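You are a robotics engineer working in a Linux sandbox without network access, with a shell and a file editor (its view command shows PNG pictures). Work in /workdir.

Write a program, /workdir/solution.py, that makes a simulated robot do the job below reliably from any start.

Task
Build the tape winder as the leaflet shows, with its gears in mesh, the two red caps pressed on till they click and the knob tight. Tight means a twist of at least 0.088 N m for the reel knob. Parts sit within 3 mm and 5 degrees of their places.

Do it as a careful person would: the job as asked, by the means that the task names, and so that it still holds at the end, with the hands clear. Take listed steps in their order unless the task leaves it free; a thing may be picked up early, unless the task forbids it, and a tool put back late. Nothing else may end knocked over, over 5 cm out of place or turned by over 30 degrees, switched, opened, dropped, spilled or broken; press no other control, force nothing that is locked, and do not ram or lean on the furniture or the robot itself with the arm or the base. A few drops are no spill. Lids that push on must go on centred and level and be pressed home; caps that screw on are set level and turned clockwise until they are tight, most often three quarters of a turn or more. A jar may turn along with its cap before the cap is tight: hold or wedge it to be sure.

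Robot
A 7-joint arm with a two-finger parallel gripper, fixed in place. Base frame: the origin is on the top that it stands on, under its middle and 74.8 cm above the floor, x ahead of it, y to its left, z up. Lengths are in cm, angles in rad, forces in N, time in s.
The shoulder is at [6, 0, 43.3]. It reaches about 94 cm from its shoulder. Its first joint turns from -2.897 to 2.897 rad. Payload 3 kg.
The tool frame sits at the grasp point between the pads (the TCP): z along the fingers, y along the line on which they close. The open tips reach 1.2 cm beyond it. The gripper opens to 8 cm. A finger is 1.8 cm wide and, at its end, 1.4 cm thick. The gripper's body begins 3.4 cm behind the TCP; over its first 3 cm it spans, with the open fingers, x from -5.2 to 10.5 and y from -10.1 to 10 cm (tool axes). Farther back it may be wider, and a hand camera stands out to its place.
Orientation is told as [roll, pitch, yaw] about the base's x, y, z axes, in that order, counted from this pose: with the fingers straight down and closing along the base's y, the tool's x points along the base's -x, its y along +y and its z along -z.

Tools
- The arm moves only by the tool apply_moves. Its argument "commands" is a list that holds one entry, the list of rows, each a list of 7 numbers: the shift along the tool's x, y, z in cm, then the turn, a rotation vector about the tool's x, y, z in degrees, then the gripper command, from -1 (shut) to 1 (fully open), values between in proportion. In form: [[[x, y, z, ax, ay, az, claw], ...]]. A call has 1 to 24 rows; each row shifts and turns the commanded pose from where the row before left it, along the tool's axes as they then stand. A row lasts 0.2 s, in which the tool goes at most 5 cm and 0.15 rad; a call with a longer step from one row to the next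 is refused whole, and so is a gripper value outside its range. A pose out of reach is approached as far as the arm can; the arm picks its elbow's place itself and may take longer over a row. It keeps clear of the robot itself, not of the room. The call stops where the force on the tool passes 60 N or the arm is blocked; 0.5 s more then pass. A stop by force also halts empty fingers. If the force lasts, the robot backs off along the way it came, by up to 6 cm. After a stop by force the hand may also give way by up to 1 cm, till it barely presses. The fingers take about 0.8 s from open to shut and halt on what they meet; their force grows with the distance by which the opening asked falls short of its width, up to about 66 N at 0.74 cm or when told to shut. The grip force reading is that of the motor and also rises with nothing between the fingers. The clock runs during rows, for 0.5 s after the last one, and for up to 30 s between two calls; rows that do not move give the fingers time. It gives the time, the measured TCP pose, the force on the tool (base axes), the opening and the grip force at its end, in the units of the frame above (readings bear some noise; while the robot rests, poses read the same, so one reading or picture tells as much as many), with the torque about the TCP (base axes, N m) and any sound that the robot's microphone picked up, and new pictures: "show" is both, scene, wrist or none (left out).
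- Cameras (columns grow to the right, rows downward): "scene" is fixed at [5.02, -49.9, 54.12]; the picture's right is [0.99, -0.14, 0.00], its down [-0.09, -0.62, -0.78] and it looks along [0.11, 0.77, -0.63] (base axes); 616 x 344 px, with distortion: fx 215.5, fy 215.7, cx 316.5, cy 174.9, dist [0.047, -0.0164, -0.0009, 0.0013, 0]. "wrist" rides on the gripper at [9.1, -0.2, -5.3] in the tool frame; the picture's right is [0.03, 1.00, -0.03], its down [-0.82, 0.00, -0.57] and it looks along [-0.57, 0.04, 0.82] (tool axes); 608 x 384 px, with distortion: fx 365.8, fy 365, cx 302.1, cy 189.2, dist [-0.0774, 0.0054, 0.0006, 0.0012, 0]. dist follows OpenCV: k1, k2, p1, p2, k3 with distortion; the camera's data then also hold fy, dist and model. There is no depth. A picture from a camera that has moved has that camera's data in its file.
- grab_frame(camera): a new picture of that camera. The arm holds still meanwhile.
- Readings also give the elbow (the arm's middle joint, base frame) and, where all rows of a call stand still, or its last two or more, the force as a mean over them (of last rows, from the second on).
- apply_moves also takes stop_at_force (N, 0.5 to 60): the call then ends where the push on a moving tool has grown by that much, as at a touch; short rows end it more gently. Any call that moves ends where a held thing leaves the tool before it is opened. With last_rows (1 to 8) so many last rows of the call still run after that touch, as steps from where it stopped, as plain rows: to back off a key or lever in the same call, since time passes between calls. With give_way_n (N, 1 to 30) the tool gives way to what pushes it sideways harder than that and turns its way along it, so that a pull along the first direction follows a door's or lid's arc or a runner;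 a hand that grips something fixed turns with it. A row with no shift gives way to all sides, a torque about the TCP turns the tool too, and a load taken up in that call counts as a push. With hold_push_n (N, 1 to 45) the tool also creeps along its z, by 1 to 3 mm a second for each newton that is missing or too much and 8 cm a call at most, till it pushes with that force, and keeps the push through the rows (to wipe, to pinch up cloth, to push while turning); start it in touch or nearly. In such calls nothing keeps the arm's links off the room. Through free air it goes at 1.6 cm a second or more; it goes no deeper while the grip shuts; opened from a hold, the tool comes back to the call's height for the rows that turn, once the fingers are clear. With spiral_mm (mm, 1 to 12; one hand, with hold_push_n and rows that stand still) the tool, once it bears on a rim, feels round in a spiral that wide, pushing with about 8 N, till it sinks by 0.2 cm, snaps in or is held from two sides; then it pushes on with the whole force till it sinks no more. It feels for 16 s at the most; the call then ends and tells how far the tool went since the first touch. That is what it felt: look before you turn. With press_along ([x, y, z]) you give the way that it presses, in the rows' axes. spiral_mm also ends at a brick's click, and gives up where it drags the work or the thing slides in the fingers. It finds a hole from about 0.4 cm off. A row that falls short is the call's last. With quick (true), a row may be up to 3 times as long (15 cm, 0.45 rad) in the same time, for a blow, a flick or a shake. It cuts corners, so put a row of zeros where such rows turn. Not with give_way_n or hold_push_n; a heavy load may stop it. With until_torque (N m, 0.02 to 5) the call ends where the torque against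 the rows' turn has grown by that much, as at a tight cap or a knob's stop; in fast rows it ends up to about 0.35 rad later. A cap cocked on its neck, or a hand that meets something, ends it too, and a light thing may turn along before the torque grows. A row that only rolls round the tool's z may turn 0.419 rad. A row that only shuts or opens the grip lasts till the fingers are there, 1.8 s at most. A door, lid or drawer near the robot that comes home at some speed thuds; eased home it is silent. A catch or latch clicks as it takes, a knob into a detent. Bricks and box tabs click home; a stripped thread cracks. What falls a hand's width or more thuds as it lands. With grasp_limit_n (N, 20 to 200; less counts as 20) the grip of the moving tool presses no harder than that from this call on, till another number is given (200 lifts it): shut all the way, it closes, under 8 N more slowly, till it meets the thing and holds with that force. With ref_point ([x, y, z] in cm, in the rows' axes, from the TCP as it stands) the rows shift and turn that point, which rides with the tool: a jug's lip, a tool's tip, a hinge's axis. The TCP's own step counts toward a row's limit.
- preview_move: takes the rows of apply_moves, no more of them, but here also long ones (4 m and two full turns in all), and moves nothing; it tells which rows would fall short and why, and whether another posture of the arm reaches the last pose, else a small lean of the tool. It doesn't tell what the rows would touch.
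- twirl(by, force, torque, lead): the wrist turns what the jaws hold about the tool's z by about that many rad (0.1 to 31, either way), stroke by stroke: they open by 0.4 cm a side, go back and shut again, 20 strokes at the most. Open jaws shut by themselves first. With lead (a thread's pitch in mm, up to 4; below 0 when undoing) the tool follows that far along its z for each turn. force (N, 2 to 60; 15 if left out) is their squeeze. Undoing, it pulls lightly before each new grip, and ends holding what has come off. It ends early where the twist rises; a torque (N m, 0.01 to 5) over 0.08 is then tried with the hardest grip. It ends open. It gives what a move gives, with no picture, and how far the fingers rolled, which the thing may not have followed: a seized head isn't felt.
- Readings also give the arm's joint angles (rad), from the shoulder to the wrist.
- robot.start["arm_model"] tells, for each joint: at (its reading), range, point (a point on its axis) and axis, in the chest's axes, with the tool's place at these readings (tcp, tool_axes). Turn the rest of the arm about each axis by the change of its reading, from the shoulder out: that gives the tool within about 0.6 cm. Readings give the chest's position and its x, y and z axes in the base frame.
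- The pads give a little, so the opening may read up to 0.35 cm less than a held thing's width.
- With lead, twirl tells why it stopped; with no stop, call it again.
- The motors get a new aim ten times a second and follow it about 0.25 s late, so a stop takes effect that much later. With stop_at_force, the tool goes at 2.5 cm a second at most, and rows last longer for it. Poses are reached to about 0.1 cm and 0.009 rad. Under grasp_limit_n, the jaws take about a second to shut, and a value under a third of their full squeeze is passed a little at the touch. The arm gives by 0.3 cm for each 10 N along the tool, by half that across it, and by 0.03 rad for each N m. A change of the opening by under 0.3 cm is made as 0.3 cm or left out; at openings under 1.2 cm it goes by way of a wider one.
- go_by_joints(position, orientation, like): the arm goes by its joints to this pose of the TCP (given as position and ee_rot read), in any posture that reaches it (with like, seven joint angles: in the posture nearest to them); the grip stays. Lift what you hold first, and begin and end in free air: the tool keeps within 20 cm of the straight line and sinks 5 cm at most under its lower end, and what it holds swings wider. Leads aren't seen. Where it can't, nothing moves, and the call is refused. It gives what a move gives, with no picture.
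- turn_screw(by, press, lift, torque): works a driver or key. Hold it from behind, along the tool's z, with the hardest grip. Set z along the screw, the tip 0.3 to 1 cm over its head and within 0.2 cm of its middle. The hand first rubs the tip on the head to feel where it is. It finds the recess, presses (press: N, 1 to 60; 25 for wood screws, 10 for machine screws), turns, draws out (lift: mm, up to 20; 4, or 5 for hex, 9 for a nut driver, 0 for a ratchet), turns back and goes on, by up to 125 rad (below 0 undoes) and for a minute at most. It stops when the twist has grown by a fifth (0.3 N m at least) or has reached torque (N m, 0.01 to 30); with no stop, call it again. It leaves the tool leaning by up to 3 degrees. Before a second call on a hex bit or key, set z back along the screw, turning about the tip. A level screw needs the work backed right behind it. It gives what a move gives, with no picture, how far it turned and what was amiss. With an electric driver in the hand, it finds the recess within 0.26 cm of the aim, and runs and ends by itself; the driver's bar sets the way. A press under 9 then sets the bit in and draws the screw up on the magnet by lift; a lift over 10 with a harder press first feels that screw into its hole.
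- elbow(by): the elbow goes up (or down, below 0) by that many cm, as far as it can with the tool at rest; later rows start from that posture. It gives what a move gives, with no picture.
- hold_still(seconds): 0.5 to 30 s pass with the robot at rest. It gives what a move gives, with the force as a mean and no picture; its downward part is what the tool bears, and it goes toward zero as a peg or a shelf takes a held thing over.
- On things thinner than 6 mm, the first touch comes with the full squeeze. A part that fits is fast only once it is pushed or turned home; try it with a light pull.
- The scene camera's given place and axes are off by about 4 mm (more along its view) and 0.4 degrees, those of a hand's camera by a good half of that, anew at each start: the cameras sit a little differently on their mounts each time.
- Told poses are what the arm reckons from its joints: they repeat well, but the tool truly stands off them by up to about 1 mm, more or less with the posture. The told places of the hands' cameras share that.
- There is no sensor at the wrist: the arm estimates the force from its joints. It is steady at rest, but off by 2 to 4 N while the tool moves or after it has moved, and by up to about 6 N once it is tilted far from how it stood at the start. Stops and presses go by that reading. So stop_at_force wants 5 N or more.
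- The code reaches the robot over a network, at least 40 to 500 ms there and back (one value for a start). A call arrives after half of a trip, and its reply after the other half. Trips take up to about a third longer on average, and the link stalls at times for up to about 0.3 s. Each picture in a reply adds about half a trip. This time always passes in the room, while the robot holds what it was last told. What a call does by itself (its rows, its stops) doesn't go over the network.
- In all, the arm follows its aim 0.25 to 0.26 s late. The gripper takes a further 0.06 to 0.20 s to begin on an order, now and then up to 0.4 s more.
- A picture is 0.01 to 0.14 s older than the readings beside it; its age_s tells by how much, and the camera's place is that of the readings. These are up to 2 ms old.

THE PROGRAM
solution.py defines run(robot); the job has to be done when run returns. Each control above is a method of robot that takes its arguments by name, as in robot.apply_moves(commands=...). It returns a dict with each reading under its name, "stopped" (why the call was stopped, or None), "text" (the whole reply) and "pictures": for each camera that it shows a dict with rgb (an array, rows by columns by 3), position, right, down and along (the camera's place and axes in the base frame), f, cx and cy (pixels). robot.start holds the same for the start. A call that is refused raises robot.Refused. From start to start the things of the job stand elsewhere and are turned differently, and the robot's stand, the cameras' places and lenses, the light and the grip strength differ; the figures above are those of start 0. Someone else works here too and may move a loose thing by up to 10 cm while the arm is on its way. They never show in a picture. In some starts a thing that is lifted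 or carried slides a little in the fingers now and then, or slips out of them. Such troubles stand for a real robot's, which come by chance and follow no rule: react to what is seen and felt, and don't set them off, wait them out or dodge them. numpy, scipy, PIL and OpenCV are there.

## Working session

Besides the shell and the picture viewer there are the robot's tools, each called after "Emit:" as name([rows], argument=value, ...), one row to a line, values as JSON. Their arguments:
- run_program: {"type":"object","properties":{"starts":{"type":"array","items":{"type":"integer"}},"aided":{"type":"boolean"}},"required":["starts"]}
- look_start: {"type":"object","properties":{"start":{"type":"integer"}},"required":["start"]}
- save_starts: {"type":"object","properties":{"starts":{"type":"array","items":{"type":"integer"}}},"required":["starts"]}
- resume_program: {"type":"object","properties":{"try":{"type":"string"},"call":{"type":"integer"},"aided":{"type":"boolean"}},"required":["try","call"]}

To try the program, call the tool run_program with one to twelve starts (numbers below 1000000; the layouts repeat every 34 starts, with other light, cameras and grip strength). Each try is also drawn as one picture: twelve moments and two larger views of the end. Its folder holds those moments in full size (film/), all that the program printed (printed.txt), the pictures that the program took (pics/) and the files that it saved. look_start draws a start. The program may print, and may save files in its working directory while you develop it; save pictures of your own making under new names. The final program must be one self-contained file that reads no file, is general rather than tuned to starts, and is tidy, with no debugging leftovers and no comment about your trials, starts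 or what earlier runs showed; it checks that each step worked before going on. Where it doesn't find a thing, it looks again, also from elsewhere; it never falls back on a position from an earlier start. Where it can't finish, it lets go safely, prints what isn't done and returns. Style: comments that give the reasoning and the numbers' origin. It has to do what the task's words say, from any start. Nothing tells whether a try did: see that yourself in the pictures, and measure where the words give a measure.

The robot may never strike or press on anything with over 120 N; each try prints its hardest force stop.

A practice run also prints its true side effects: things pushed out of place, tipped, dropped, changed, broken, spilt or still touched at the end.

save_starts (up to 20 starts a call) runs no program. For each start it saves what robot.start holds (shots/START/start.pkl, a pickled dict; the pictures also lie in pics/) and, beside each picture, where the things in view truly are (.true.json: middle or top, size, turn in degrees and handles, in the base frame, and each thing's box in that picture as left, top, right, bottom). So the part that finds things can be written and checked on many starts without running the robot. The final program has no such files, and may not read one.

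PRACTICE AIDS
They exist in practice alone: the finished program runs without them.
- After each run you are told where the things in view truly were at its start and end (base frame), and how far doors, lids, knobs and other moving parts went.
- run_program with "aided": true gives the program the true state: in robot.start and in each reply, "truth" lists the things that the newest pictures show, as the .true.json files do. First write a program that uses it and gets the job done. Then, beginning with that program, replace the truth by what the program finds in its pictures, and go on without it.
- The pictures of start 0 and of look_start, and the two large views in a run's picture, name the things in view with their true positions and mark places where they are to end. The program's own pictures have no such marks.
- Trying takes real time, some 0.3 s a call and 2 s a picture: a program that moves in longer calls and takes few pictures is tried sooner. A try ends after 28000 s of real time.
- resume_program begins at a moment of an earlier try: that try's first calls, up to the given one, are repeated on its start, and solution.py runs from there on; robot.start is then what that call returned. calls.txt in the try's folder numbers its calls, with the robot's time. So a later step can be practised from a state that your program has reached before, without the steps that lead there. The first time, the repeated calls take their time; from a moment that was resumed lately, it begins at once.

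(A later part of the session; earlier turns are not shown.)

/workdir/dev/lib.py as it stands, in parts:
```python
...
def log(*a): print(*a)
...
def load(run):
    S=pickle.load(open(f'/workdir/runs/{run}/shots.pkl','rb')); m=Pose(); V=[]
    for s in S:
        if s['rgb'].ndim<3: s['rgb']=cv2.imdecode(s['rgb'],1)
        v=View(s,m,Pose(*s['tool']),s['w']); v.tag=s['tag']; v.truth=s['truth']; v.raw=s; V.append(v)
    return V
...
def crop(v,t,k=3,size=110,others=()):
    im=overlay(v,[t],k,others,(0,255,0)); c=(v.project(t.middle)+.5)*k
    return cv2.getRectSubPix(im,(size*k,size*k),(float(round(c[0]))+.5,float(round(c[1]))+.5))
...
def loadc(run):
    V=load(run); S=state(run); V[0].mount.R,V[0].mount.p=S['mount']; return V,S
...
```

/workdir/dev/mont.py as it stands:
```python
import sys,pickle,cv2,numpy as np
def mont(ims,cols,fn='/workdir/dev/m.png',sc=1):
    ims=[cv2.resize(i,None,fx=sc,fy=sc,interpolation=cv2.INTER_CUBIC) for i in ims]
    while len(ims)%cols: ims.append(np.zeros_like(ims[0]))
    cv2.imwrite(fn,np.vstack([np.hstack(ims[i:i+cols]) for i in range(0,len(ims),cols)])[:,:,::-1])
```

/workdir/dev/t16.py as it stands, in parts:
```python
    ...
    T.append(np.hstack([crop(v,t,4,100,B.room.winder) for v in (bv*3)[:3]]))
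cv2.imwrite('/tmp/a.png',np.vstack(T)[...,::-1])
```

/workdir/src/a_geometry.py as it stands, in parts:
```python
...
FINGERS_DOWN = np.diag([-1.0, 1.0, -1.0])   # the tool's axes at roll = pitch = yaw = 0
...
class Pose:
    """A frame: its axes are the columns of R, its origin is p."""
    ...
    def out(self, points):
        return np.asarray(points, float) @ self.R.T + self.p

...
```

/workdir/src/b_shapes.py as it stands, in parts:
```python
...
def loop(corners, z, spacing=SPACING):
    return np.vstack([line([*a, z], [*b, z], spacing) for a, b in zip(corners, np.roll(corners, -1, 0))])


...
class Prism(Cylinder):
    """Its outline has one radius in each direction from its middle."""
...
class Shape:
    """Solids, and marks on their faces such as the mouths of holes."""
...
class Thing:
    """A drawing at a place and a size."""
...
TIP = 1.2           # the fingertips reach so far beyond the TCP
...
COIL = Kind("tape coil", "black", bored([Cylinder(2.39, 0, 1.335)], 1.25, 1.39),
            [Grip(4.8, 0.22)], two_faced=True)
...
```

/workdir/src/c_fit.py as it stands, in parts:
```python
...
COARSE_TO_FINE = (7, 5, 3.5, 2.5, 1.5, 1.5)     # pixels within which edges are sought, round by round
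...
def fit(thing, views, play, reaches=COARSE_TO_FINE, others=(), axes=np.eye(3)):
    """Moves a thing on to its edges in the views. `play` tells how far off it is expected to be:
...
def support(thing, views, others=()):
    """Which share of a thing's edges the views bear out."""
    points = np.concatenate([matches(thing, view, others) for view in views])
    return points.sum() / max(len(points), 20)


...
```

```bash
cd /workdir/dev && cat tr.py && python3 tr.py 026_start32:514:530 026_start32:565:578 026_start32:599:625 | cut -c1-200
```

```text
from lib import *
for a in sys.argv[1:]:
    run,a,b=a.split(':'); a,b=int(a),int(b); V,B=restored(run,a); room=B.room; print(run,room.bench.into(SHOULDER))
    for c,n,P,q,r in trace(run):
        if a<=c<=b: print(c,n[:5],P.p,np.array(r['ee_rot']),q,'arm %.1f'%room.arm_gaps(q[None])[0],'elb',room.bench.into(B.arm.linkage.forward(q[None])[0][0,3])[1:],'F',r['wrist_force'],r['gripper_width'])
026_start32 [-49.16   3.09  42.61]
514 apply [ 30.12 -44.15  11.19] [ 0.01 -0.   -1.11] [-1.67  0.62  0.5   2.29 -0.77  0.4   0.59] arm 12.1 elb [-8.74 64.12] F [-0.9, -0.1, -1.3] 2.86
515 apply [ 30.15 -44.16  10.82] [ 0.01 -0.   -1.11] [-1.66  0.63  0.49  2.28 -0.78  0.39  0.59] arm 12.1 elb [-8.72 63.91] F [-0.9, 0.0, -1.3] 2.86
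516 apply [ 30.16 -44.19  10.57] [ 0.01 -0.   -1.11] [-1.66  0.63  0.48  2.28 -0.78  0.39  0.59] arm 12.1 elb [-8.74 63.74] F [-1.1, 0.2, -1.2] 2.86
517 apply [ 30.18 -44.14  10.48] [ 0.01 -0.   -1.11] [-1.65  0.64  0.47  2.28 -0.79  0.39  0.6 ] arm 12.0 elb [-8.68 63.71] F [-0.5, -0.1, -0.6] 2.86
518 apply [ 30.19 -44.15  10.46] [ 0.01 -0.   -1.11] [-1.65  0.64  0.47  2.28 -0.78  0.39  0.59] arm 11.9 elb [-8.6 63.7] F [-2.4, 2.4, 7.3] 2.86
519 apply [ 30.19 -44.15  10.46] [ 0.01 -0.   -1.11] [-1.65  0.64  0.47  2.28 -0.78  0.38  0.59] arm 12.0 elb [-8.63 63.7 ] F [-0.8, -0.2, -0.8] 4.06
520 apply [ 30.18 -44.29  10.22] [-0.   -0.01 -1.11] [-1.64  0.64  0.46  2.27 -0.79  0.38  0.6 ] arm 11.8 elb [-8.46 63.57] F [-0.6, -0.7, -1.2] 4.06
521 apply [ 30.22 -44.2   10.2 ] [0.  0.  2.1] [-2.06  0.89  0.87  2.22 -1.24  0.67 -2.36] arm 16.1 elb [-17.92  58.5 ] F [-0.6, -1.2, -1.8] 4.06
522 twirl [ 30.18 -44.22  10.11] [-0.01 -0.   -1.14] [-1.11  0.56  0.03  2.33 -0.09  0.26  0.13] arm 2.2 elb [ 0.86 65.08] F [-0.3, -1.1, -2.0] 4.51
523 apply [ 30.2  -44.22  10.1 ] [-0.    0.01  1.37] [-1.63  0.64  0.46  2.27 -0.8   0.38 -1.87] arm 11.8 elb [-8.49 63.49] F [-0.8, -1.1, -2.3] 4.01
524 apply [ 30.18 -44.17  10.07] [ 0.  -0.   2.1] [-1.76  0.69  0.57  2.25 -0.92  0.45 -2.52] arm 14.4 elb [-10.92  62.6 ] F [0.0, -1.3, -1.5] 4.01
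525 twirl [ 30.16 -44.18   9.99] [ 0.    0.   -3.09] [-0.58  0.62 -0.39  2.28  0.71  0.35  1.51] arm -7.4 elb [10.56 63.83] F [3.9, 1.4, 0.3] 2.9
526 apply [ 30.12 -44.19  10.  ] [ 0.    0.   -3.09] [-0.58  0.62 -0.39  2.28  0.71  0.35  1.51] arm -7.4 elb [10.56 63.83] F [-1.6, -2.2, -2.6] 3.88
527 apply [ 30.01 -44.24  11.82] [ 0.    0.   -3.09] [-0.54  0.58 -0.44  2.3   0.68  0.38  1.53] arm -7.4 elb [10.55 65.  ] F [-1.2, -0.7, -1.0] 3.88
528 apply [ 30.04 -44.25  11.77] [ 0.    0.01 -3.09] [-0.55  0.58 -0.44  2.3   0.68  0.38  1.53] arm -7.4 elb [10.52 64.99] F [-1.1, -0.3, -1.2] 8.0
529 go_by [ 29.56 -47.24  28.14] [-0.    0.19  1.06] [-1.71  0.17  0.62  2.35 -0.47  0.59 -1.78] arm 3.9 elb [-0.9  72.67] F [-1.3, -1.6, -1.2] 8.0
026_start32 [-49.16   3.09  42.61]
565 apply [ 30.19 -44.18  10.14] [-0.01  0.01 -0.75] [-1.63  0.64  0.46  2.27 -0.79  0.4   0.24] arm 11.8 elb [-8.44 63.51] F [-3.0, -1.9, -1.1] 2.87
566 apply [ 30.19 -44.18  10.14] [-0.01  0.01 -0.73] [-1.64  0.64  0.46  2.27 -0.79  0.4   0.23] arm 11.8 elb [-8.46 63.51] F [-1.6, -0.4, -0.7] 2.87
567 apply [ 30.2  -44.18  10.13] [-0.01  0.01 -0.73] [-1.63  0.64  0.46  2.27 -0.79  0.4   0.23] arm 11.7 elb [-8.37 63.52] F [-4.6, 0.7, 7.2] 2.87
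568 apply [ 30.2  -44.18  10.13] [-0.01  0.01 -0.73] [-1.63  0.64  0.46  2.27 -0.79  0.4   0.22] arm 11.7 elb [-8.37 63.52] F [-1.1, 0.1, -1.0] 4.07
569 apply [ 30.24 -44.12   9.82] [ 0.   -0.   -0.73] [-1.63  0.65  0.45  2.27 -0.79  0.38  0.23] arm 11.8 elb [-8.51 63.31] F [-0.9, -0.3, -1.1] 4.07
570 apply [ 30.21 -44.16   9.79] [-0.  -0.   2.1] [-2.02  0.87  0.83  2.21 -1.21  0.64 -2.38] arm 15.6 elb [-17.2   58.82] F [-1.4, -1.0, -1.8] 4.07
571 twirl [ 30.15 -44.22   9.7 ] [ 0.01  0.   -1.12] [-1.17  0.57  0.07  2.32 -0.13  0.26  0.14] arm 3.1 elb [-0.07 64.76] F [-1.2, -1.7, -1.6] 4.52
572 apply [ 30.17 -44.22   9.72] [-0.01 -0.    1.41] [-1.68  0.67  0.49  2.26 -0.84  0.39 -1.89] arm 13.0 elb [-9.56 62.88] F [-1.5, -0.6, -0.6] 4.12
573 apply [ 30.17 -44.21   9.68] [-0.01 -0.    2.1 ] [-1.78  0.72  0.59  2.24 -0.95  0.46 -2.51] arm 15.3 elb [-11.73  61.97] F [-1.3, -1.4, -1.5] 4.12
574 twirl [ 30.18 -44.16   9.59] [ 0.    0.01 -3.09] [-0.6   0.63 -0.37  2.28  0.71  0.34  1.51] arm -7.0 elb [10.14 63.66] F [-0.5, 0.0, 0.2] 2.92
575 apply [ 30.18 -44.16   9.58] [ 0.    0.01 -3.09] [-0.6   0.63 -0.37  2.28  0.71  0.34  1.5 ] arm -7.0 elb [10.14 63.66] F [-0.1, -0.4, -0.2] 3.79
576 apply [ 30.16 -44.16  12.1 ] [ 0.    0.01 -3.09] [-0.56  0.56 -0.43  2.31  0.66  0.38  1.54] arm -7.1 elb [10.22 65.31] F [0.1, -0.1, -0.8] 3.79
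577 apply [ 30.18 -44.16  12.08] [ 0.    0.01 -3.09] [-0.56  0.56 -0.43  2.31  0.66  0.38  1.54] arm -7.1 elb [10.23 65.28] F [0.1, -0.2, -0.8] 8.0
578 go_by [ 26.97 -42.52  25.3 ] [-0.    0.19 -0.14] [-1.71  0.16  0.62  2.39 -0.37  0.76 -0.66] arm 3.8 elb [-0.74 72.7 ] F [-1.0, 0.2, -1.4] 8.0
026_start32 [-49.16   3.09  42.61]
599 apply [ 30.15 -44.14   9.83] [-0.    0.01 -1.27] [-1.66  0.66  0.48  2.26 -0.81  0.4   0.77] arm 12.4 elb [-9.02 63.14] F [-2.3, 0.0, -0.9] 2.86
600 apply [ 30.15 -44.14   9.83] [ 0.    0.   -1.23] [-1.66  0.66  0.48  2.26 -0.82  0.39  0.74] arm 12.4 elb [-9.03 63.14] F [-1.5, 0.5, -1.2] 2.86
601 apply [ 30.16 -44.15   9.79] [-0.    0.   -1.22] [-1.65  0.66  0.47  2.26 -0.81  0.39  0.73] arm 12.3 elb [-8.9  63.17] F [-5.2, 1.2, 6.8] 2.86
602 apply [ 30.16 -44.15   9.79] [ 0.    0.   -1.22] [-1.65  0.66  0.47  2.26 -0.81  0.39  0.73] arm 12.2 elb [-8.89 63.17] F [-1.7, 0.2, -1.2] 4.06
603 apply [ 30.22 -44.09   9.51] [ 0.    0.   -1.23] [-1.64  0.66  0.46  2.26 -0.81  0.39  0.74] arm 12.2 elb [-8.83 63.03] F [-2.0, -0.6, -1.3] 4.06
604 apply [ 30.22 -44.12   9.52] [0.   0.   2.12] [-2.06  0.91  0.87  2.21 -1.27  0.68 -2.36] arm 15.3 elb [-18.19  57.82] F [-1.0, -1.1, -1.3] 4.06
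605 twirl [ 30.12 -44.13   9.43] [ 0.   -0.   -0.67] [-1.42  0.61  0.27  2.29 -0.53  0.29 -0.01] arm 7.9 elb [-4.72 64.06] F [-1.0, -0.1, -2.4] 4.51
606 apply [ 30.1  -44.12   9.42] [0.   0.   1.68] [-1.84  0.75  0.64  2.23 -1.04  0.49 -2.03] arm 15.2 elb [-13.04  61.24] F [-1.3, -0.1, -0.2] 4.01
607 apply [ 30.13 -44.09   9.44] [0.  0.  2.1] [-1.89  0.78  0.69  2.23 -1.09  0.53 -2.43] arm 15.2 elb [-14.06  60.68] F [-2.6, -1.6, -1.0] 4.01
608 apply [ 30.12 -44.1    9.44] [0.  0.  2.1] [-1.89  0.78  0.69  2.23 -1.09  0.53 -2.43] arm 15.3 elb [-14.03  60.73] F [-2.5, -1.7, -0.9] 2.89
609 apply [ 30.13 -44.1    9.43] [0.   0.   2.03] [-1.87  0.77  0.68  2.23 -1.08  0.52 -2.36] arm 15.1 elb [-13.75  60.82] F [-4.2, 1.2, 10.6] 2.89
610 apply [ 30.14 -44.11   9.42] [0.   0.01 1.96] [-1.86  0.76  0.66  2.23 -1.07  0.5  -2.29] arm 15.2 elb [-13.47  61.01] F [-3.4, 1.3, 11.3] 2.89
611 apply [ 30.16 -44.18   9.37] [0.   0.   1.88] [-1.84  0.76  0.65  2.23 -1.05  0.5  -2.22] arm 15.1 elb [-13.2   61.07] F [-3.8, 0.2, 10.6] 2.92
612 apply [ 30.16 -44.2    9.27] [0.   0.   1.79] [-1.83  0.75  0.63  2.23 -1.04  0.49 -2.14] arm 15.0 elb [-12.9   61.16] F [-1.6, -1.1, 12.3] 2.92
613 apply [ 30.18 -44.21   9.18] [0.   0.   1.71] [-1.81  0.75  0.62  2.23 -1.03  0.48 -2.07] arm 15.0 elb [-12.58  61.24] F [-2.3, -2.0, 12.0] 2.92
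614 apply [ 30.18 -44.22   9.18] [-0.    0.    1.71] [-1.81  0.75  0.62  2.23 -1.03  0.48 -2.07] arm 14.9 elb [-12.6   61.24] F [-1.7, -1.9, 10.6] 2.92
615 apply [ 30.18 -44.22   9.18] [-0.    0.    1.71] [-1.81  0.75  0.62  2.23 -1.02  0.48 -2.07] arm 14.9 elb [-12.6   61.24] F [-1.8, -2.6, -0.1] 4.02
616 twirl [ 30.18 -44.25   9.16] [-0.    0.    1.67] [-1.8   0.74  0.6   2.23 -1.01  0.47 -2.04] arm 14.9 elb [-12.3   61.38] F [-1.3, -1.1, -0.6] 4.54
617 apply [ 30.21 -44.2    9.14] [-0.    0.    1.99] [-1.84  0.76  0.64  2.23 -1.05  0.49 -2.34] arm 14.9 elb [-13.16  60.94] F [-0.9, -0.3, -1.2] 4.03
618 apply [ 30.19 -44.23   9.14] [ 0.  -0.   2.1] [-1.85  0.77  0.66  2.22 -1.06  0.51 -2.45] arm 14.9 elb [-13.47  60.76] F [-0.3, -0.7, -1.2] 4.03
619 apply [ 30.21 -44.22   9.15] [ 0.  -0.   2.1] [-1.85  0.77  0.66  2.22 -1.06  0.51 -2.44] arm 15.0 elb [-13.41  60.81] F [0.5, -0.6, -1.1] 2.87
620 apply [ 30.21 -44.28   9.06] [0.   0.   2.03] [-1.83  0.76  0.64  2.22 -1.06  0.49 -2.37] arm 14.8 elb [-13.07  60.87] F [-1.0, 1.5, 11.5] 2.88
621 apply [ 30.2  -44.28   9.  ] [0.   0.   1.96] [-1.82  0.76  0.63  2.22 -1.04  0.49 -2.31] arm 14.8 elb [-12.85  60.95] F [-2.7, 1.4, 11.2] 2.89
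622 apply [ 30.19 -44.3    8.95] [0.  0.  1.9] [-1.81  0.76  0.62  2.22 -1.03  0.48 -2.25] arm 14.7 elb [-12.67  60.99] F [-1.9, 0.4, 12.0] 2.89
623 apply [ 30.19 -44.32   8.95] [0.   0.   1.81] [-1.8   0.75  0.6   2.23 -1.02  0.47 -2.18] arm 14.7 elb [-12.37  61.13] F [-2.6, 1.1, 10.9] 2.9
624 apply [ 30.19 -44.32   8.95] [0.   0.   1.81] [-1.8   0.75  0.6   2.23 -1.02  0.47 -2.18] arm 14.8 elb [-12.34  61.18] F [-2.6, 0.9, 11.0] 2.9
625 apply [ 30.19 -44.32   8.95] [0.   0.   1.81] [-1.8   0.75  0.6   2.23 -1.02  0.47 -2.18] arm 14.8 elb [-12.34  61.18] F [-2.0, -0.2, -2.2] 4.0
```

```bash
cd /workdir && cat dev/lib.py; ls runs/026_start32 runs/026_start32/film; grep -n twirl runs/026_start32/calls.txt
```

```text
import glob,pickle,time,sys
for _f in sorted(glob.glob('/workdir/src/[a-z]_*.py')): exec(compile(open(_f).read(),_f,'exec'))
from mont import mont
def log(*a): print(*a)
def show(*a): pass
def checkpoint(*a): pass
np.set_printoptions(precision=2,suppress=True,linewidth=170)
class Fake:
    class Refused(Exception): pass
    def __init__(s,n): s.start=pickle.load(open(f'/workdir/shots/{n if n<36 else n%34}/start.pkl','rb'))
L=pickle.load(open('/workdir/dev/layouts.pkl','rb'))
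def get(s,n): return next((t for t in L[s%34].values() if t['name']==n),None)
class KinArm(Arm):
    false_alarm=False
    log=False
    def glide(s,goal,speed=0,**k):
        (q,),(ok,)=s.linkage.postures([goal],near=s.joints)
        if s.log and norm(goal.p-s.aim.p)>0: print('glide',goal.p,ok)
        if ok: s.joints=q; s.aim=s.pose=goal
        return ok
    def swing(s,goal,q):
        if s.log: print('swing',goal.p,q)
        s.joints=q; s.aim=s.pose=goal; return True
    def look(s): return None
    def jaws(s,o,**k): s.opening=o
def kin(n):
    arm=KinArm(Fake(n)); b=get(n,'winder base')
    if b is None:
        w=get(n,'work board'); P=Pose(turn(Z*np.radians(w['yaw'])),[*w['centre'][:2],w['foot_top_z'][1]]); P.p=P.out([0,4.8,0]); sc=1
    else: P=Pose(turn(Z*np.radians(b['yaw'])),[*b['centre'][:2],b['foot_top_z'][0]]); sc=b['size'][0]/20
    room=Room(arm,Thing(BASE,P,sc)); at=room.bench.into(arm.pose.p)
    if at[1]>0: arm.glide(Pose(arm.aim.R,room.bench.out([0,-2,at[2]])))
    return arm,room
def load(run):
    S=pickle.load(open(f'/workdir/runs/{run}/shots.pkl','rb')); m=Pose(); V=[]
    for s in S:
        if s['rgb'].ndim<3: s['rgb']=cv2.imdecode(s['rgb'],1)
        v=View(s,m,Pose(*s['tool']),s['w']); v.tag=s['tag']; v.truth=s['truth']; v.raw=s; V.append(v)
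    return V
def overlay(v,things,k=2,others=(),col=(255,0,255)):
    im=cv2.resize(v.rgb,None,fx=k,fy=k,interpolation=cv2.INTER_CUBIC)
    for t in things:
        for x,y in (v.project(t.seen_edges(v,others)[0])+.5)*k-.5: im[int(round(y)),int(round(x))]=col
    return im
def crop(v,t,k=3,size=110,others=()):
    im=overlay(v,[t],k,others,(0,255,0)); c=(v.project(t.middle)+.5)*k
    return cv2.getRectSubPix(im,(size*k,size*k),(float(round(c[0]))+.5,float(round(c[1]))+.5))
NAMES={'large gear':LARGE_GEAR,'idler gear':IDLER,'reel gear':REEL_GEAR,'crank':CRANK,'lower flange':LOWER_FLANGE,'label tape coil':COIL,'upper flange':UPPER_FLANGE,'guide roller':ROLLER,'spindle cap':CAP,'reel knob':KNOB}
def truths(V,sc):
    D={}
    for v in V:
        for t in v.truth or []:
            if t['name'] in NAMES and not any(k[0]==t['name'] and norm(np.array(k[1])-t['centre'])<1 for k in D): D[t['name'],tuple(t['centre'])]=t
    out=[]
    for t in D.values():
        k=NAMES[t['name']]; P=Pose(turn(Z*np.radians(t['yaw'])),t['centre']); P.p=P.out(-k.shape.middle*sc)
        out.append((k,Thing(k.shape,P,sc),t))
    return sorted(out,key=lambda o:KINDS.index(o[0]))
def calibrated(r):
    V=load(r); R,p,s,mR,mp=pickle.load(open('/workdir/dev/calib.pkl','rb'))[r]; V[0].mount.R,V[0].mount.p=mR,mp
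    return V,Thing(BASE,Pose(R,p),s)
RUNS=list(pickle.load(open('/workdir/dev/calib.pkl','rb')))
def state(run,call=1e9):
    S=pickle.load(open(f'/workdir/runs/{run}/states.pkl','rb')); return S[max(c for c in S if c<=call)]
def loadc(run):
    V=load(run); S=state(run); V[0].mount.R,V[0].mount.p=S['mount']; return V,S
def restored(run,call):
    V,_=loadc(run); s=state(run,call); arm,room=kin(int(run.split('start')[1])); sc=s['base'][1]; P=lambda p:Pose(*p)
    arm.linkage=Linkage(s['start']); arm.camera=V[0].tool.inv()@V[0].told; room=Room(arm,Thing(BASE,P(s['base'][0]),sc))
    room.bench,room.board,room.leaflet,room.leaflet_width=P(s['bench']),s['board'],P(s['leaflet']),s['lw']
    room.loose=[(KINDS[k],Thing(KINDS[k].shape,P(p),sc)) for k,p in s['loose']]; room.mounted={STEPS[k]:Thing(STEPS[k].kind.shape,P(p),sc) for k,p in s['mounted']}
    B=Builder.__new__(Builder); B.arm,B.room,B.finder,B.failed=arm,room,Finder(room,s['col']),[]; arm.mount=V[0].mount
    return V,B
def trace(run): return [(c,n,Pose(tool_axes(*r['ee_rot']),r['position']),np.array(r['joint angles']),r) for c,n,r in pickle.load(open(f'/workdir/runs/{run}/trace.pkl','rb'))]
runs/026_start32:
calls.txt
film
film.png
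log.txt
o000.png
o001.png
o002.png
o003.png
o004.png
o005.png
o006.png
o007.png
o008.png
o009.png
o010.png
o011.png
o012.png
o013.png
o014.png
o015.png
o016.png
o017.png
o018.png
o019.png
o020.png
o021.png
o022.png
o023.png
o024.png
o025.png
o026.png
o027.png
o028.png
o029.png
o030.png
o031.png
o032.png
o033.png
o034.png
o035.png
o036.png
o037.png
o038.png
o039.png
o040.png
o041.png
o042.png
o043.png
o044.png
o045.png
o046.png
o047.png
o048.png
o049.png
o050.png
o051.png
o052.png
o053.png
o054.png
o055.png
o056.png
o057.png
o058.png
o059.png
o060.png
o061.png
o062.png
o063.png
o064.png
o065.png
o066.png
o067.png
o068.png
o069.png
o070.png
o071.png
o072.png
o073.png
o074.png
o075.png
o076.png
o077.png
o078.png
o079.png
o080.png
o081.png
o082.png
o083.png
pics
printed.txt
shots.pkl
solution.py
states.pkl
trace.pkl

runs/026_start32/film:
00_0s.png
01_44s.png
02_105s.png
03_152s.png
04_218s.png
05_350s.png
06_481s.png
07_756s.png
08_884s.png
09_1044s.png
10_1345s.png
11_1540s.png
522:522 1122.0 s twirl
525:525 1150.8 s twirl
571:571 1345.3 s twirl
574:574 1373.8 s twirl
605:605 1480.8 s twirl
616:616 1513.9 s twirl
```

```bash
cd /workdir/dev && cat ed.py && cat > t23.py <<'E'
from lib import *
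import re,os
ims=[]
for run in sorted(r for r in os.listdir('/workdir/runs') if r[:3] in sys.argv[1].split(',')):
    L=open(f'/workdir/runs/{run}/log.txt').read().split('\n'); cur=None; V=None
    for l in L:
        m=re.match(r'\[(\d+)\] ([a-z ]+)$',l)
        if m: cur=m[2]
        m=re.match(r'\[(\d+)\]   held ([\d.]+)',l)
        if m and cur=='tape coil':
            print(run,l)
            if float(m[2])<0.27 and len(ims)<9:
                V=V or load(run); v=[v for v in V if v.tag==int(m[1])][-1]; im=v.rgb.copy(); cv2.putText(im,run+' '+m[2],(5,20),0,.6,(255,255,0),2); ims.append(im)
while len(ims)%3: ims.append(ims[0]*0)
cv2.imwrite('/tmp/a.png',np.vstack([np.hstack(ims[i:i+3]) for i in range(0,len(ims),3)])[...,::-1])
E
python3 t23.py 025,026
```

```text
def sub(f,a,b):
    import glob; f,=glob.glob('/workdir/src/%s_*.py'%f) if len(f)==1 else [f]
    s=open(f).read(); assert s.count(a)==1,(f,a,s.count(a)); open(f,'w').write(s.replace(a,b))
def func(f,name,new):
    """replace a def (method or function) by new text"""
    import ast,glob; f,=glob.glob('/workdir/src/%s_*.py'%f); s=open(f).read(); L=s.split('\n')
    n,=[n for n in ast.walk(ast.parse(s)) if isinstance(n,(ast.FunctionDef,ast.ClassDef)) and n.name==name]
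    a=min([n.lineno]+[d.lineno for d in n.decorator_list])
    L[a-1:n.end_lineno]=new.strip('\n').split('\n') if new else []; open(f,'w').write('\n'.join(L))
025_start11 [414]   held 0.303 [-0.13  0.03 -0.13] [ 0.11  0.87 -0.18] 4.900
025_start14 [349]   held 0.340 [-0.08  0.12 -0.2 ] [-0.05 -0.48 -0.02] 4.700
025_start15 [344]   held 0.510 [-0.05  0.05 -0.04] [-0.1  -0.7  -0.13] 4.980
025_start17 [351]   held 0.602 [-0.06  0.03  0.03] [-0.05 -0.59 -0.04] 4.920
025_start18 [433]   held 0.505 [-0.07 -0.01  0.27] [ 0.43 -0.87  0.95] 4.900
025_start20 [455]   held 0.564 [-0.03 -0.    0.03] [ 0.23  3.02 -1.12] 5.040
025_start21 [404]   held 0.277 [-0.31 -0.02 -0.02] [-0.02 -1.26 -0.07] 4.720
025_start24 [326]   held 0.250 [-0.07 -0.07 -0.11] [-0.01 -0.49 -0.02] 5.060
025_start25 [413]   held 0.334 [-0.02 -0.03  0.2 ] [-0.07  0.64  0.04] 4.420
025_start28 [437]   held 0.428 [-0.12 -0.02 -0.01] [-0.26 -1.73 -0.9 ] 4.490
025_start8 [360]   held 0.390 [-0.11  0.02 -0.21] [ 0.04 -0.3   0.04] 4.880
025_start9 [602]   held 0.595 [0.03 0.02 0.01] [ 0.29 -0.43  0.17] 4.620
026_start21 [456]   held 0.248 [-0.24  0.02 -0.05] [-0.21 -1.14 -0.38] 4.720
026_start21 [504]   held 0.274 [-0.07 -0.09 -0.11] [ 0.21 -0.1   0.04] 4.720
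026_start26 [360]   held 0.234 [-0.12  0.03 -0.25] [ 0.06 -2.83  0.28] 4.640
026_start26 [411]   held 0.254 [-0.09 -0.02 -0.2 ] [-0.    0.94  0.  ] 4.600
026_start27 [340]   held 0.190 [-0.04 -0.03 -0.04] [ 0.12  2.4  -0.45] 4.430
026_start27 [387]   held 0.320 [-0.13  0.05 -0.13] [ 0.08  0.38 -0.04] 4.400
026_start30 [456]   held 0.071 [ 0.11 -0.19  0.36] [-0.13 11.43  0.84] 4.460
026_start30 [501]   held 0.643 [-0.07  0.04  0.04] [ 0.09 -0.23  0.08] 4.470
026_start31 [399]   held 0.542 [ 0.06  0.02 -0.02] [-0.46 -0.12 -0.31] 4.430
026_start32 [429]   held 0.535 [ 0.01  0.   -0.08] [-0.02 -0.6  -0.03] 5.120
026_start33 [337]   held 0.247 [-0.34  0.03 -0.12] [-0.3  -3.35 -1.04] 4.760
026_start33 [384]   held 0.247 [-0.33 -0.06 -0.06] [-0.08 -2.3  -0.15] 4.790
026_start33 [431]   held 0.354 [-0.12 -0.08 -0.12] [-0.26  2.81  1.34] 4.790
026_start43 [393]   held 0.395 [-0.09  0.06 -0.18] [ 0.12  2.34 -0.48] 4.540
026_start45 [405]   held 0.211 [-0.1  -0.06 -0.12] [ 0.01  1.67 -0.02] 4.900
026_start45 [466]   held 0.574 [-0.02 -0.02  0.05] [-0.07 -0.63 -0.1 ] 4.930
026_start52 [461]   held 0.566 [-0.05  0.    0.04] [ 0.18 -0.35  0.13] 4.890
026_start54 [388]   held 0.291 [-0.08  0.05 -0.29] [-0.1  -1.21 -0.18] 4.980
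026_start59 [360]   held 0.642 [-0.02 -0.01  0.02] [-0.04 -1.09 -0.05] 4.430
```

View /tmp/a.png

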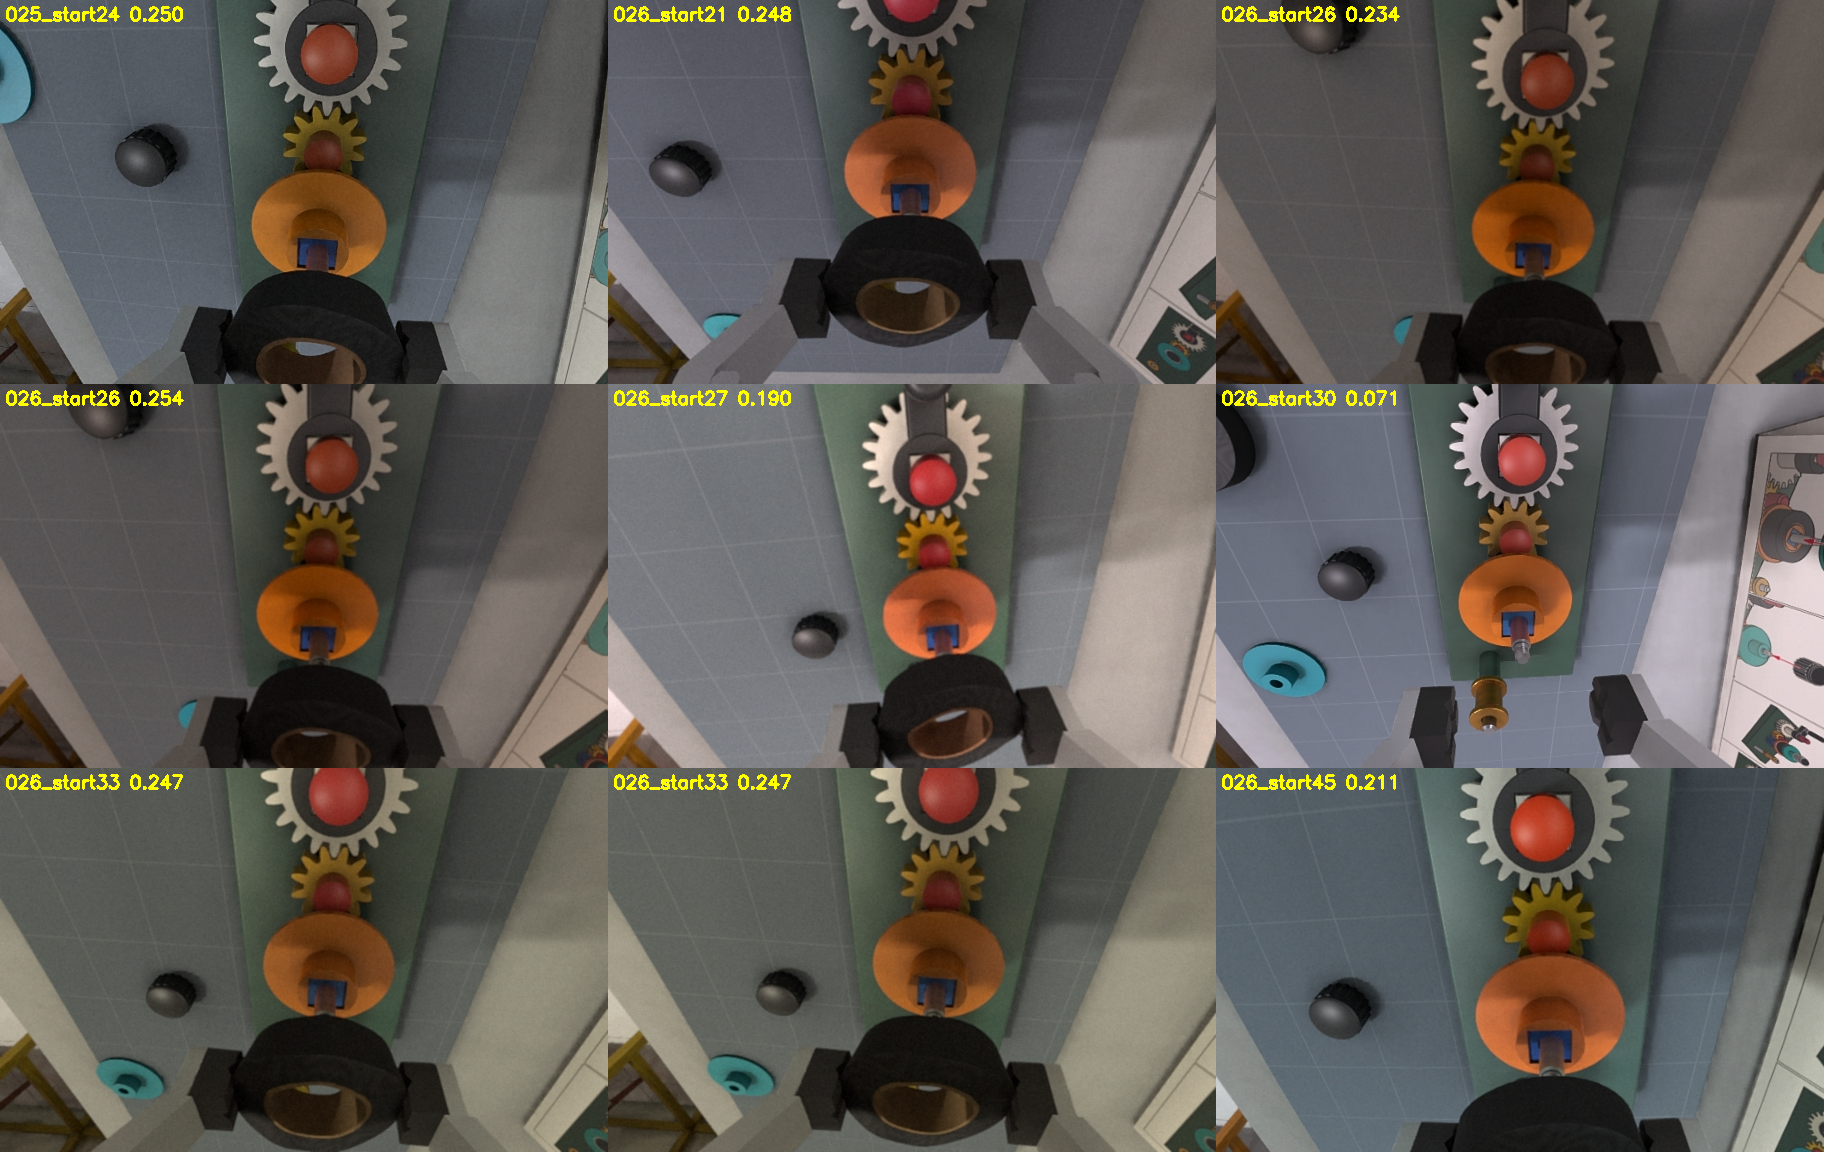

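```bash
cd /workdir/dev && cat > t24.py <<'E'
from lib import *
import re,os
def oval(radius,by):
    a=np.linspace(0,2*np.pi,40,endpoint=False); return np.c_[(radius+by)*np.cos(a),(radius-by)*np.sin(a)]
BY=(0,0.05,0.1,0.15,0.2)
SH=[Shape([Prism(oval(2.39,by),0,1.335)],[loop(oval(r,by),z) for r in (1.25,1.39) for z in (0,1.335)]) for by in BY]
for run in sorted(r for r in os.listdir('/workdir/runs') if r[:3] in sys.argv[1].split(',')):
    LL=open(f'/workdir/runs/{run}/log.txt').read().split('\n'); cur=None; V=None
    for l in LL:
        m=re.match(r'\[(\d+)\] ([a-z ]+)$',l)
        if m: cur=m[2]
        m=re.match(r'\[(\d+)\]   held ([\d.]+)',l)
        if m and cur=='tape coil':
            if not V: V,S=loadc(run)
            sc=S['base'][1]; v=[v for v in V if v.tag==int(m[1])][-1]; out=[]
            for sh in SH:
                e=Thing(sh,v.tool@Pose(FINGERS_DOWN,Z*(0.22*sc+TIP)),sc)
                p=fit(e,[v],(0.06,0.1,0.1,0.005,0.05,0.05),(9,)+COARSE_TO_FINE,axes=v.tool.R)
                out.append((support(p,[v]),(p.middle-e.middle)@v.tool.R))
            k=np.argmax([o[0] for o in out])
            print(run,m[2],'%.2f'%(v.opening-4.8*sc),np.array([o[0] for o in out]),out[0][1],out[k][1])
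E
python3 t24.py 026
```

```text
026_start21 0.248 -0.08 [0.24 0.3  0.33 0.31 0.28] [-0.04 -0.11 -0.09] [-0.08 -0.   -0.1 ]
026_start21 0.274 -0.08 [0.3  0.28 0.32 0.26 0.2 ] [-0.05 -0.09 -0.15] [ 0.01 -0.13 -0.23]
026_start26 0.234 -0.12 [0.22 0.28 0.23 0.21 0.2 ] [-0.12 -0.02 -0.2 ] [-0.14  0.01 -0.26]
026_start26 0.254 -0.16 [0.25 0.18 0.18 0.12 0.06] [-0.12 -0.02 -0.23] [-0.12 -0.02 -0.23]
026_start27 0.190 -0.06 [0.2  0.22 0.2  0.18 0.22] [-0.03 -0.03 -0.03] [-0.04  0.01 -0.01]
026_start27 0.320 -0.09 [0.3  0.31 0.32 0.28 0.23] [-0.05 -0.06 -0.27] [-0.15  0.   -0.2 ]
026_start30 0.071 -0.05 [0.08 0.08 0.09 0.06 0.08] [-0.   -0.05  0.06] [-0.03 -0.11  0.06]
026_start30 0.643 -0.04 [0.63 0.48 0.41 0.27 0.23] [-0.02  0.04  0.01] [-0.02  0.04  0.01]
026_start31 0.542 -0.01 [0.53 0.42 0.3  0.24 0.19] [0.1  0.03 0.09] [0.1  0.03 0.09]
026_start32 0.535 -0.03 [0.53 0.25 0.27 0.14 0.12] [ 0.03  0.   -0.15] [ 0.03  0.   -0.15]
026_start33 0.247 -0.12 [0.22 0.3  0.28 0.24 0.2 ] [-0.12 -0.08 -0.24] [-0.19  0.04 -0.24]
026_start33 0.247 -0.09 [0.24 0.29 0.31 0.28 0.29] [-0.1  -0.09 -0.23] [-0.16 -0.04 -0.21]
026_start33 0.354 -0.09 [0.35 0.31 0.32 0.32 0.28] [-0.12 -0.08 -0.13] [-0.12 -0.08 -0.13]
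026_start43 0.395 -0.08 [0.38 0.34 0.29 0.3  0.25] [-0.06  0.06 -0.19] [-0.06  0.06 -0.19]
026_start45 0.211 -0.07 [0.2  0.09 0.07 0.05 0.05] [-0.09 -0.07 -0.17] [-0.09 -0.07 -0.17]
026_start45 0.574 -0.04 [0.54 0.35 0.27 0.22 0.2 ] [-0.04 -0.02  0.02] [-0.04 -0.02  0.02]
026_start52 0.566 -0.04 [0.55 0.42 0.39 0.27 0.22] [-0.06  0.    0.02] [-0.06  0.    0.02]
026_start54 0.291 -0.10 [0.18 0.22 0.1  0.1  0.08] [-0.13 -0.06 -0.18] [-0.07 -0.09 -0.27]
026_start59 0.642 -0.01 [0.63 0.39 0.34 0.28 0.23] [ 0.01 -0.    0.03] [ 0.01 -0.    0.03]
```

```bash
cd /workdir/dev && cat > t25.py <<'E'
from lib import *
ims=[]
for run,c in (('026_start21',456),('026_start26',360),('026_start27',340),('026_start33',337),('026_start33',384),('026_start30',501)):
    V,S=loadc(run); sc=S['base'][1]; v=[v for v in V if v.tag==c][-1]
    e=Thing(COIL.shape,v.tool@Pose(FINGERS_DOWN,Z*(0.22*sc+TIP)),sc)
    v.rgb=np.uint8(255*(v.rgb/255.)**0.6)
    ims.append(crop(v,e,3,210))
cv2.imwrite('/tmp/a.png',np.vstack([np.hstack(ims[i:i+3]) for i in range(0,len(ims),3)])[...,::-1])
E
python3 t25.py
```

```text
(no output)
```

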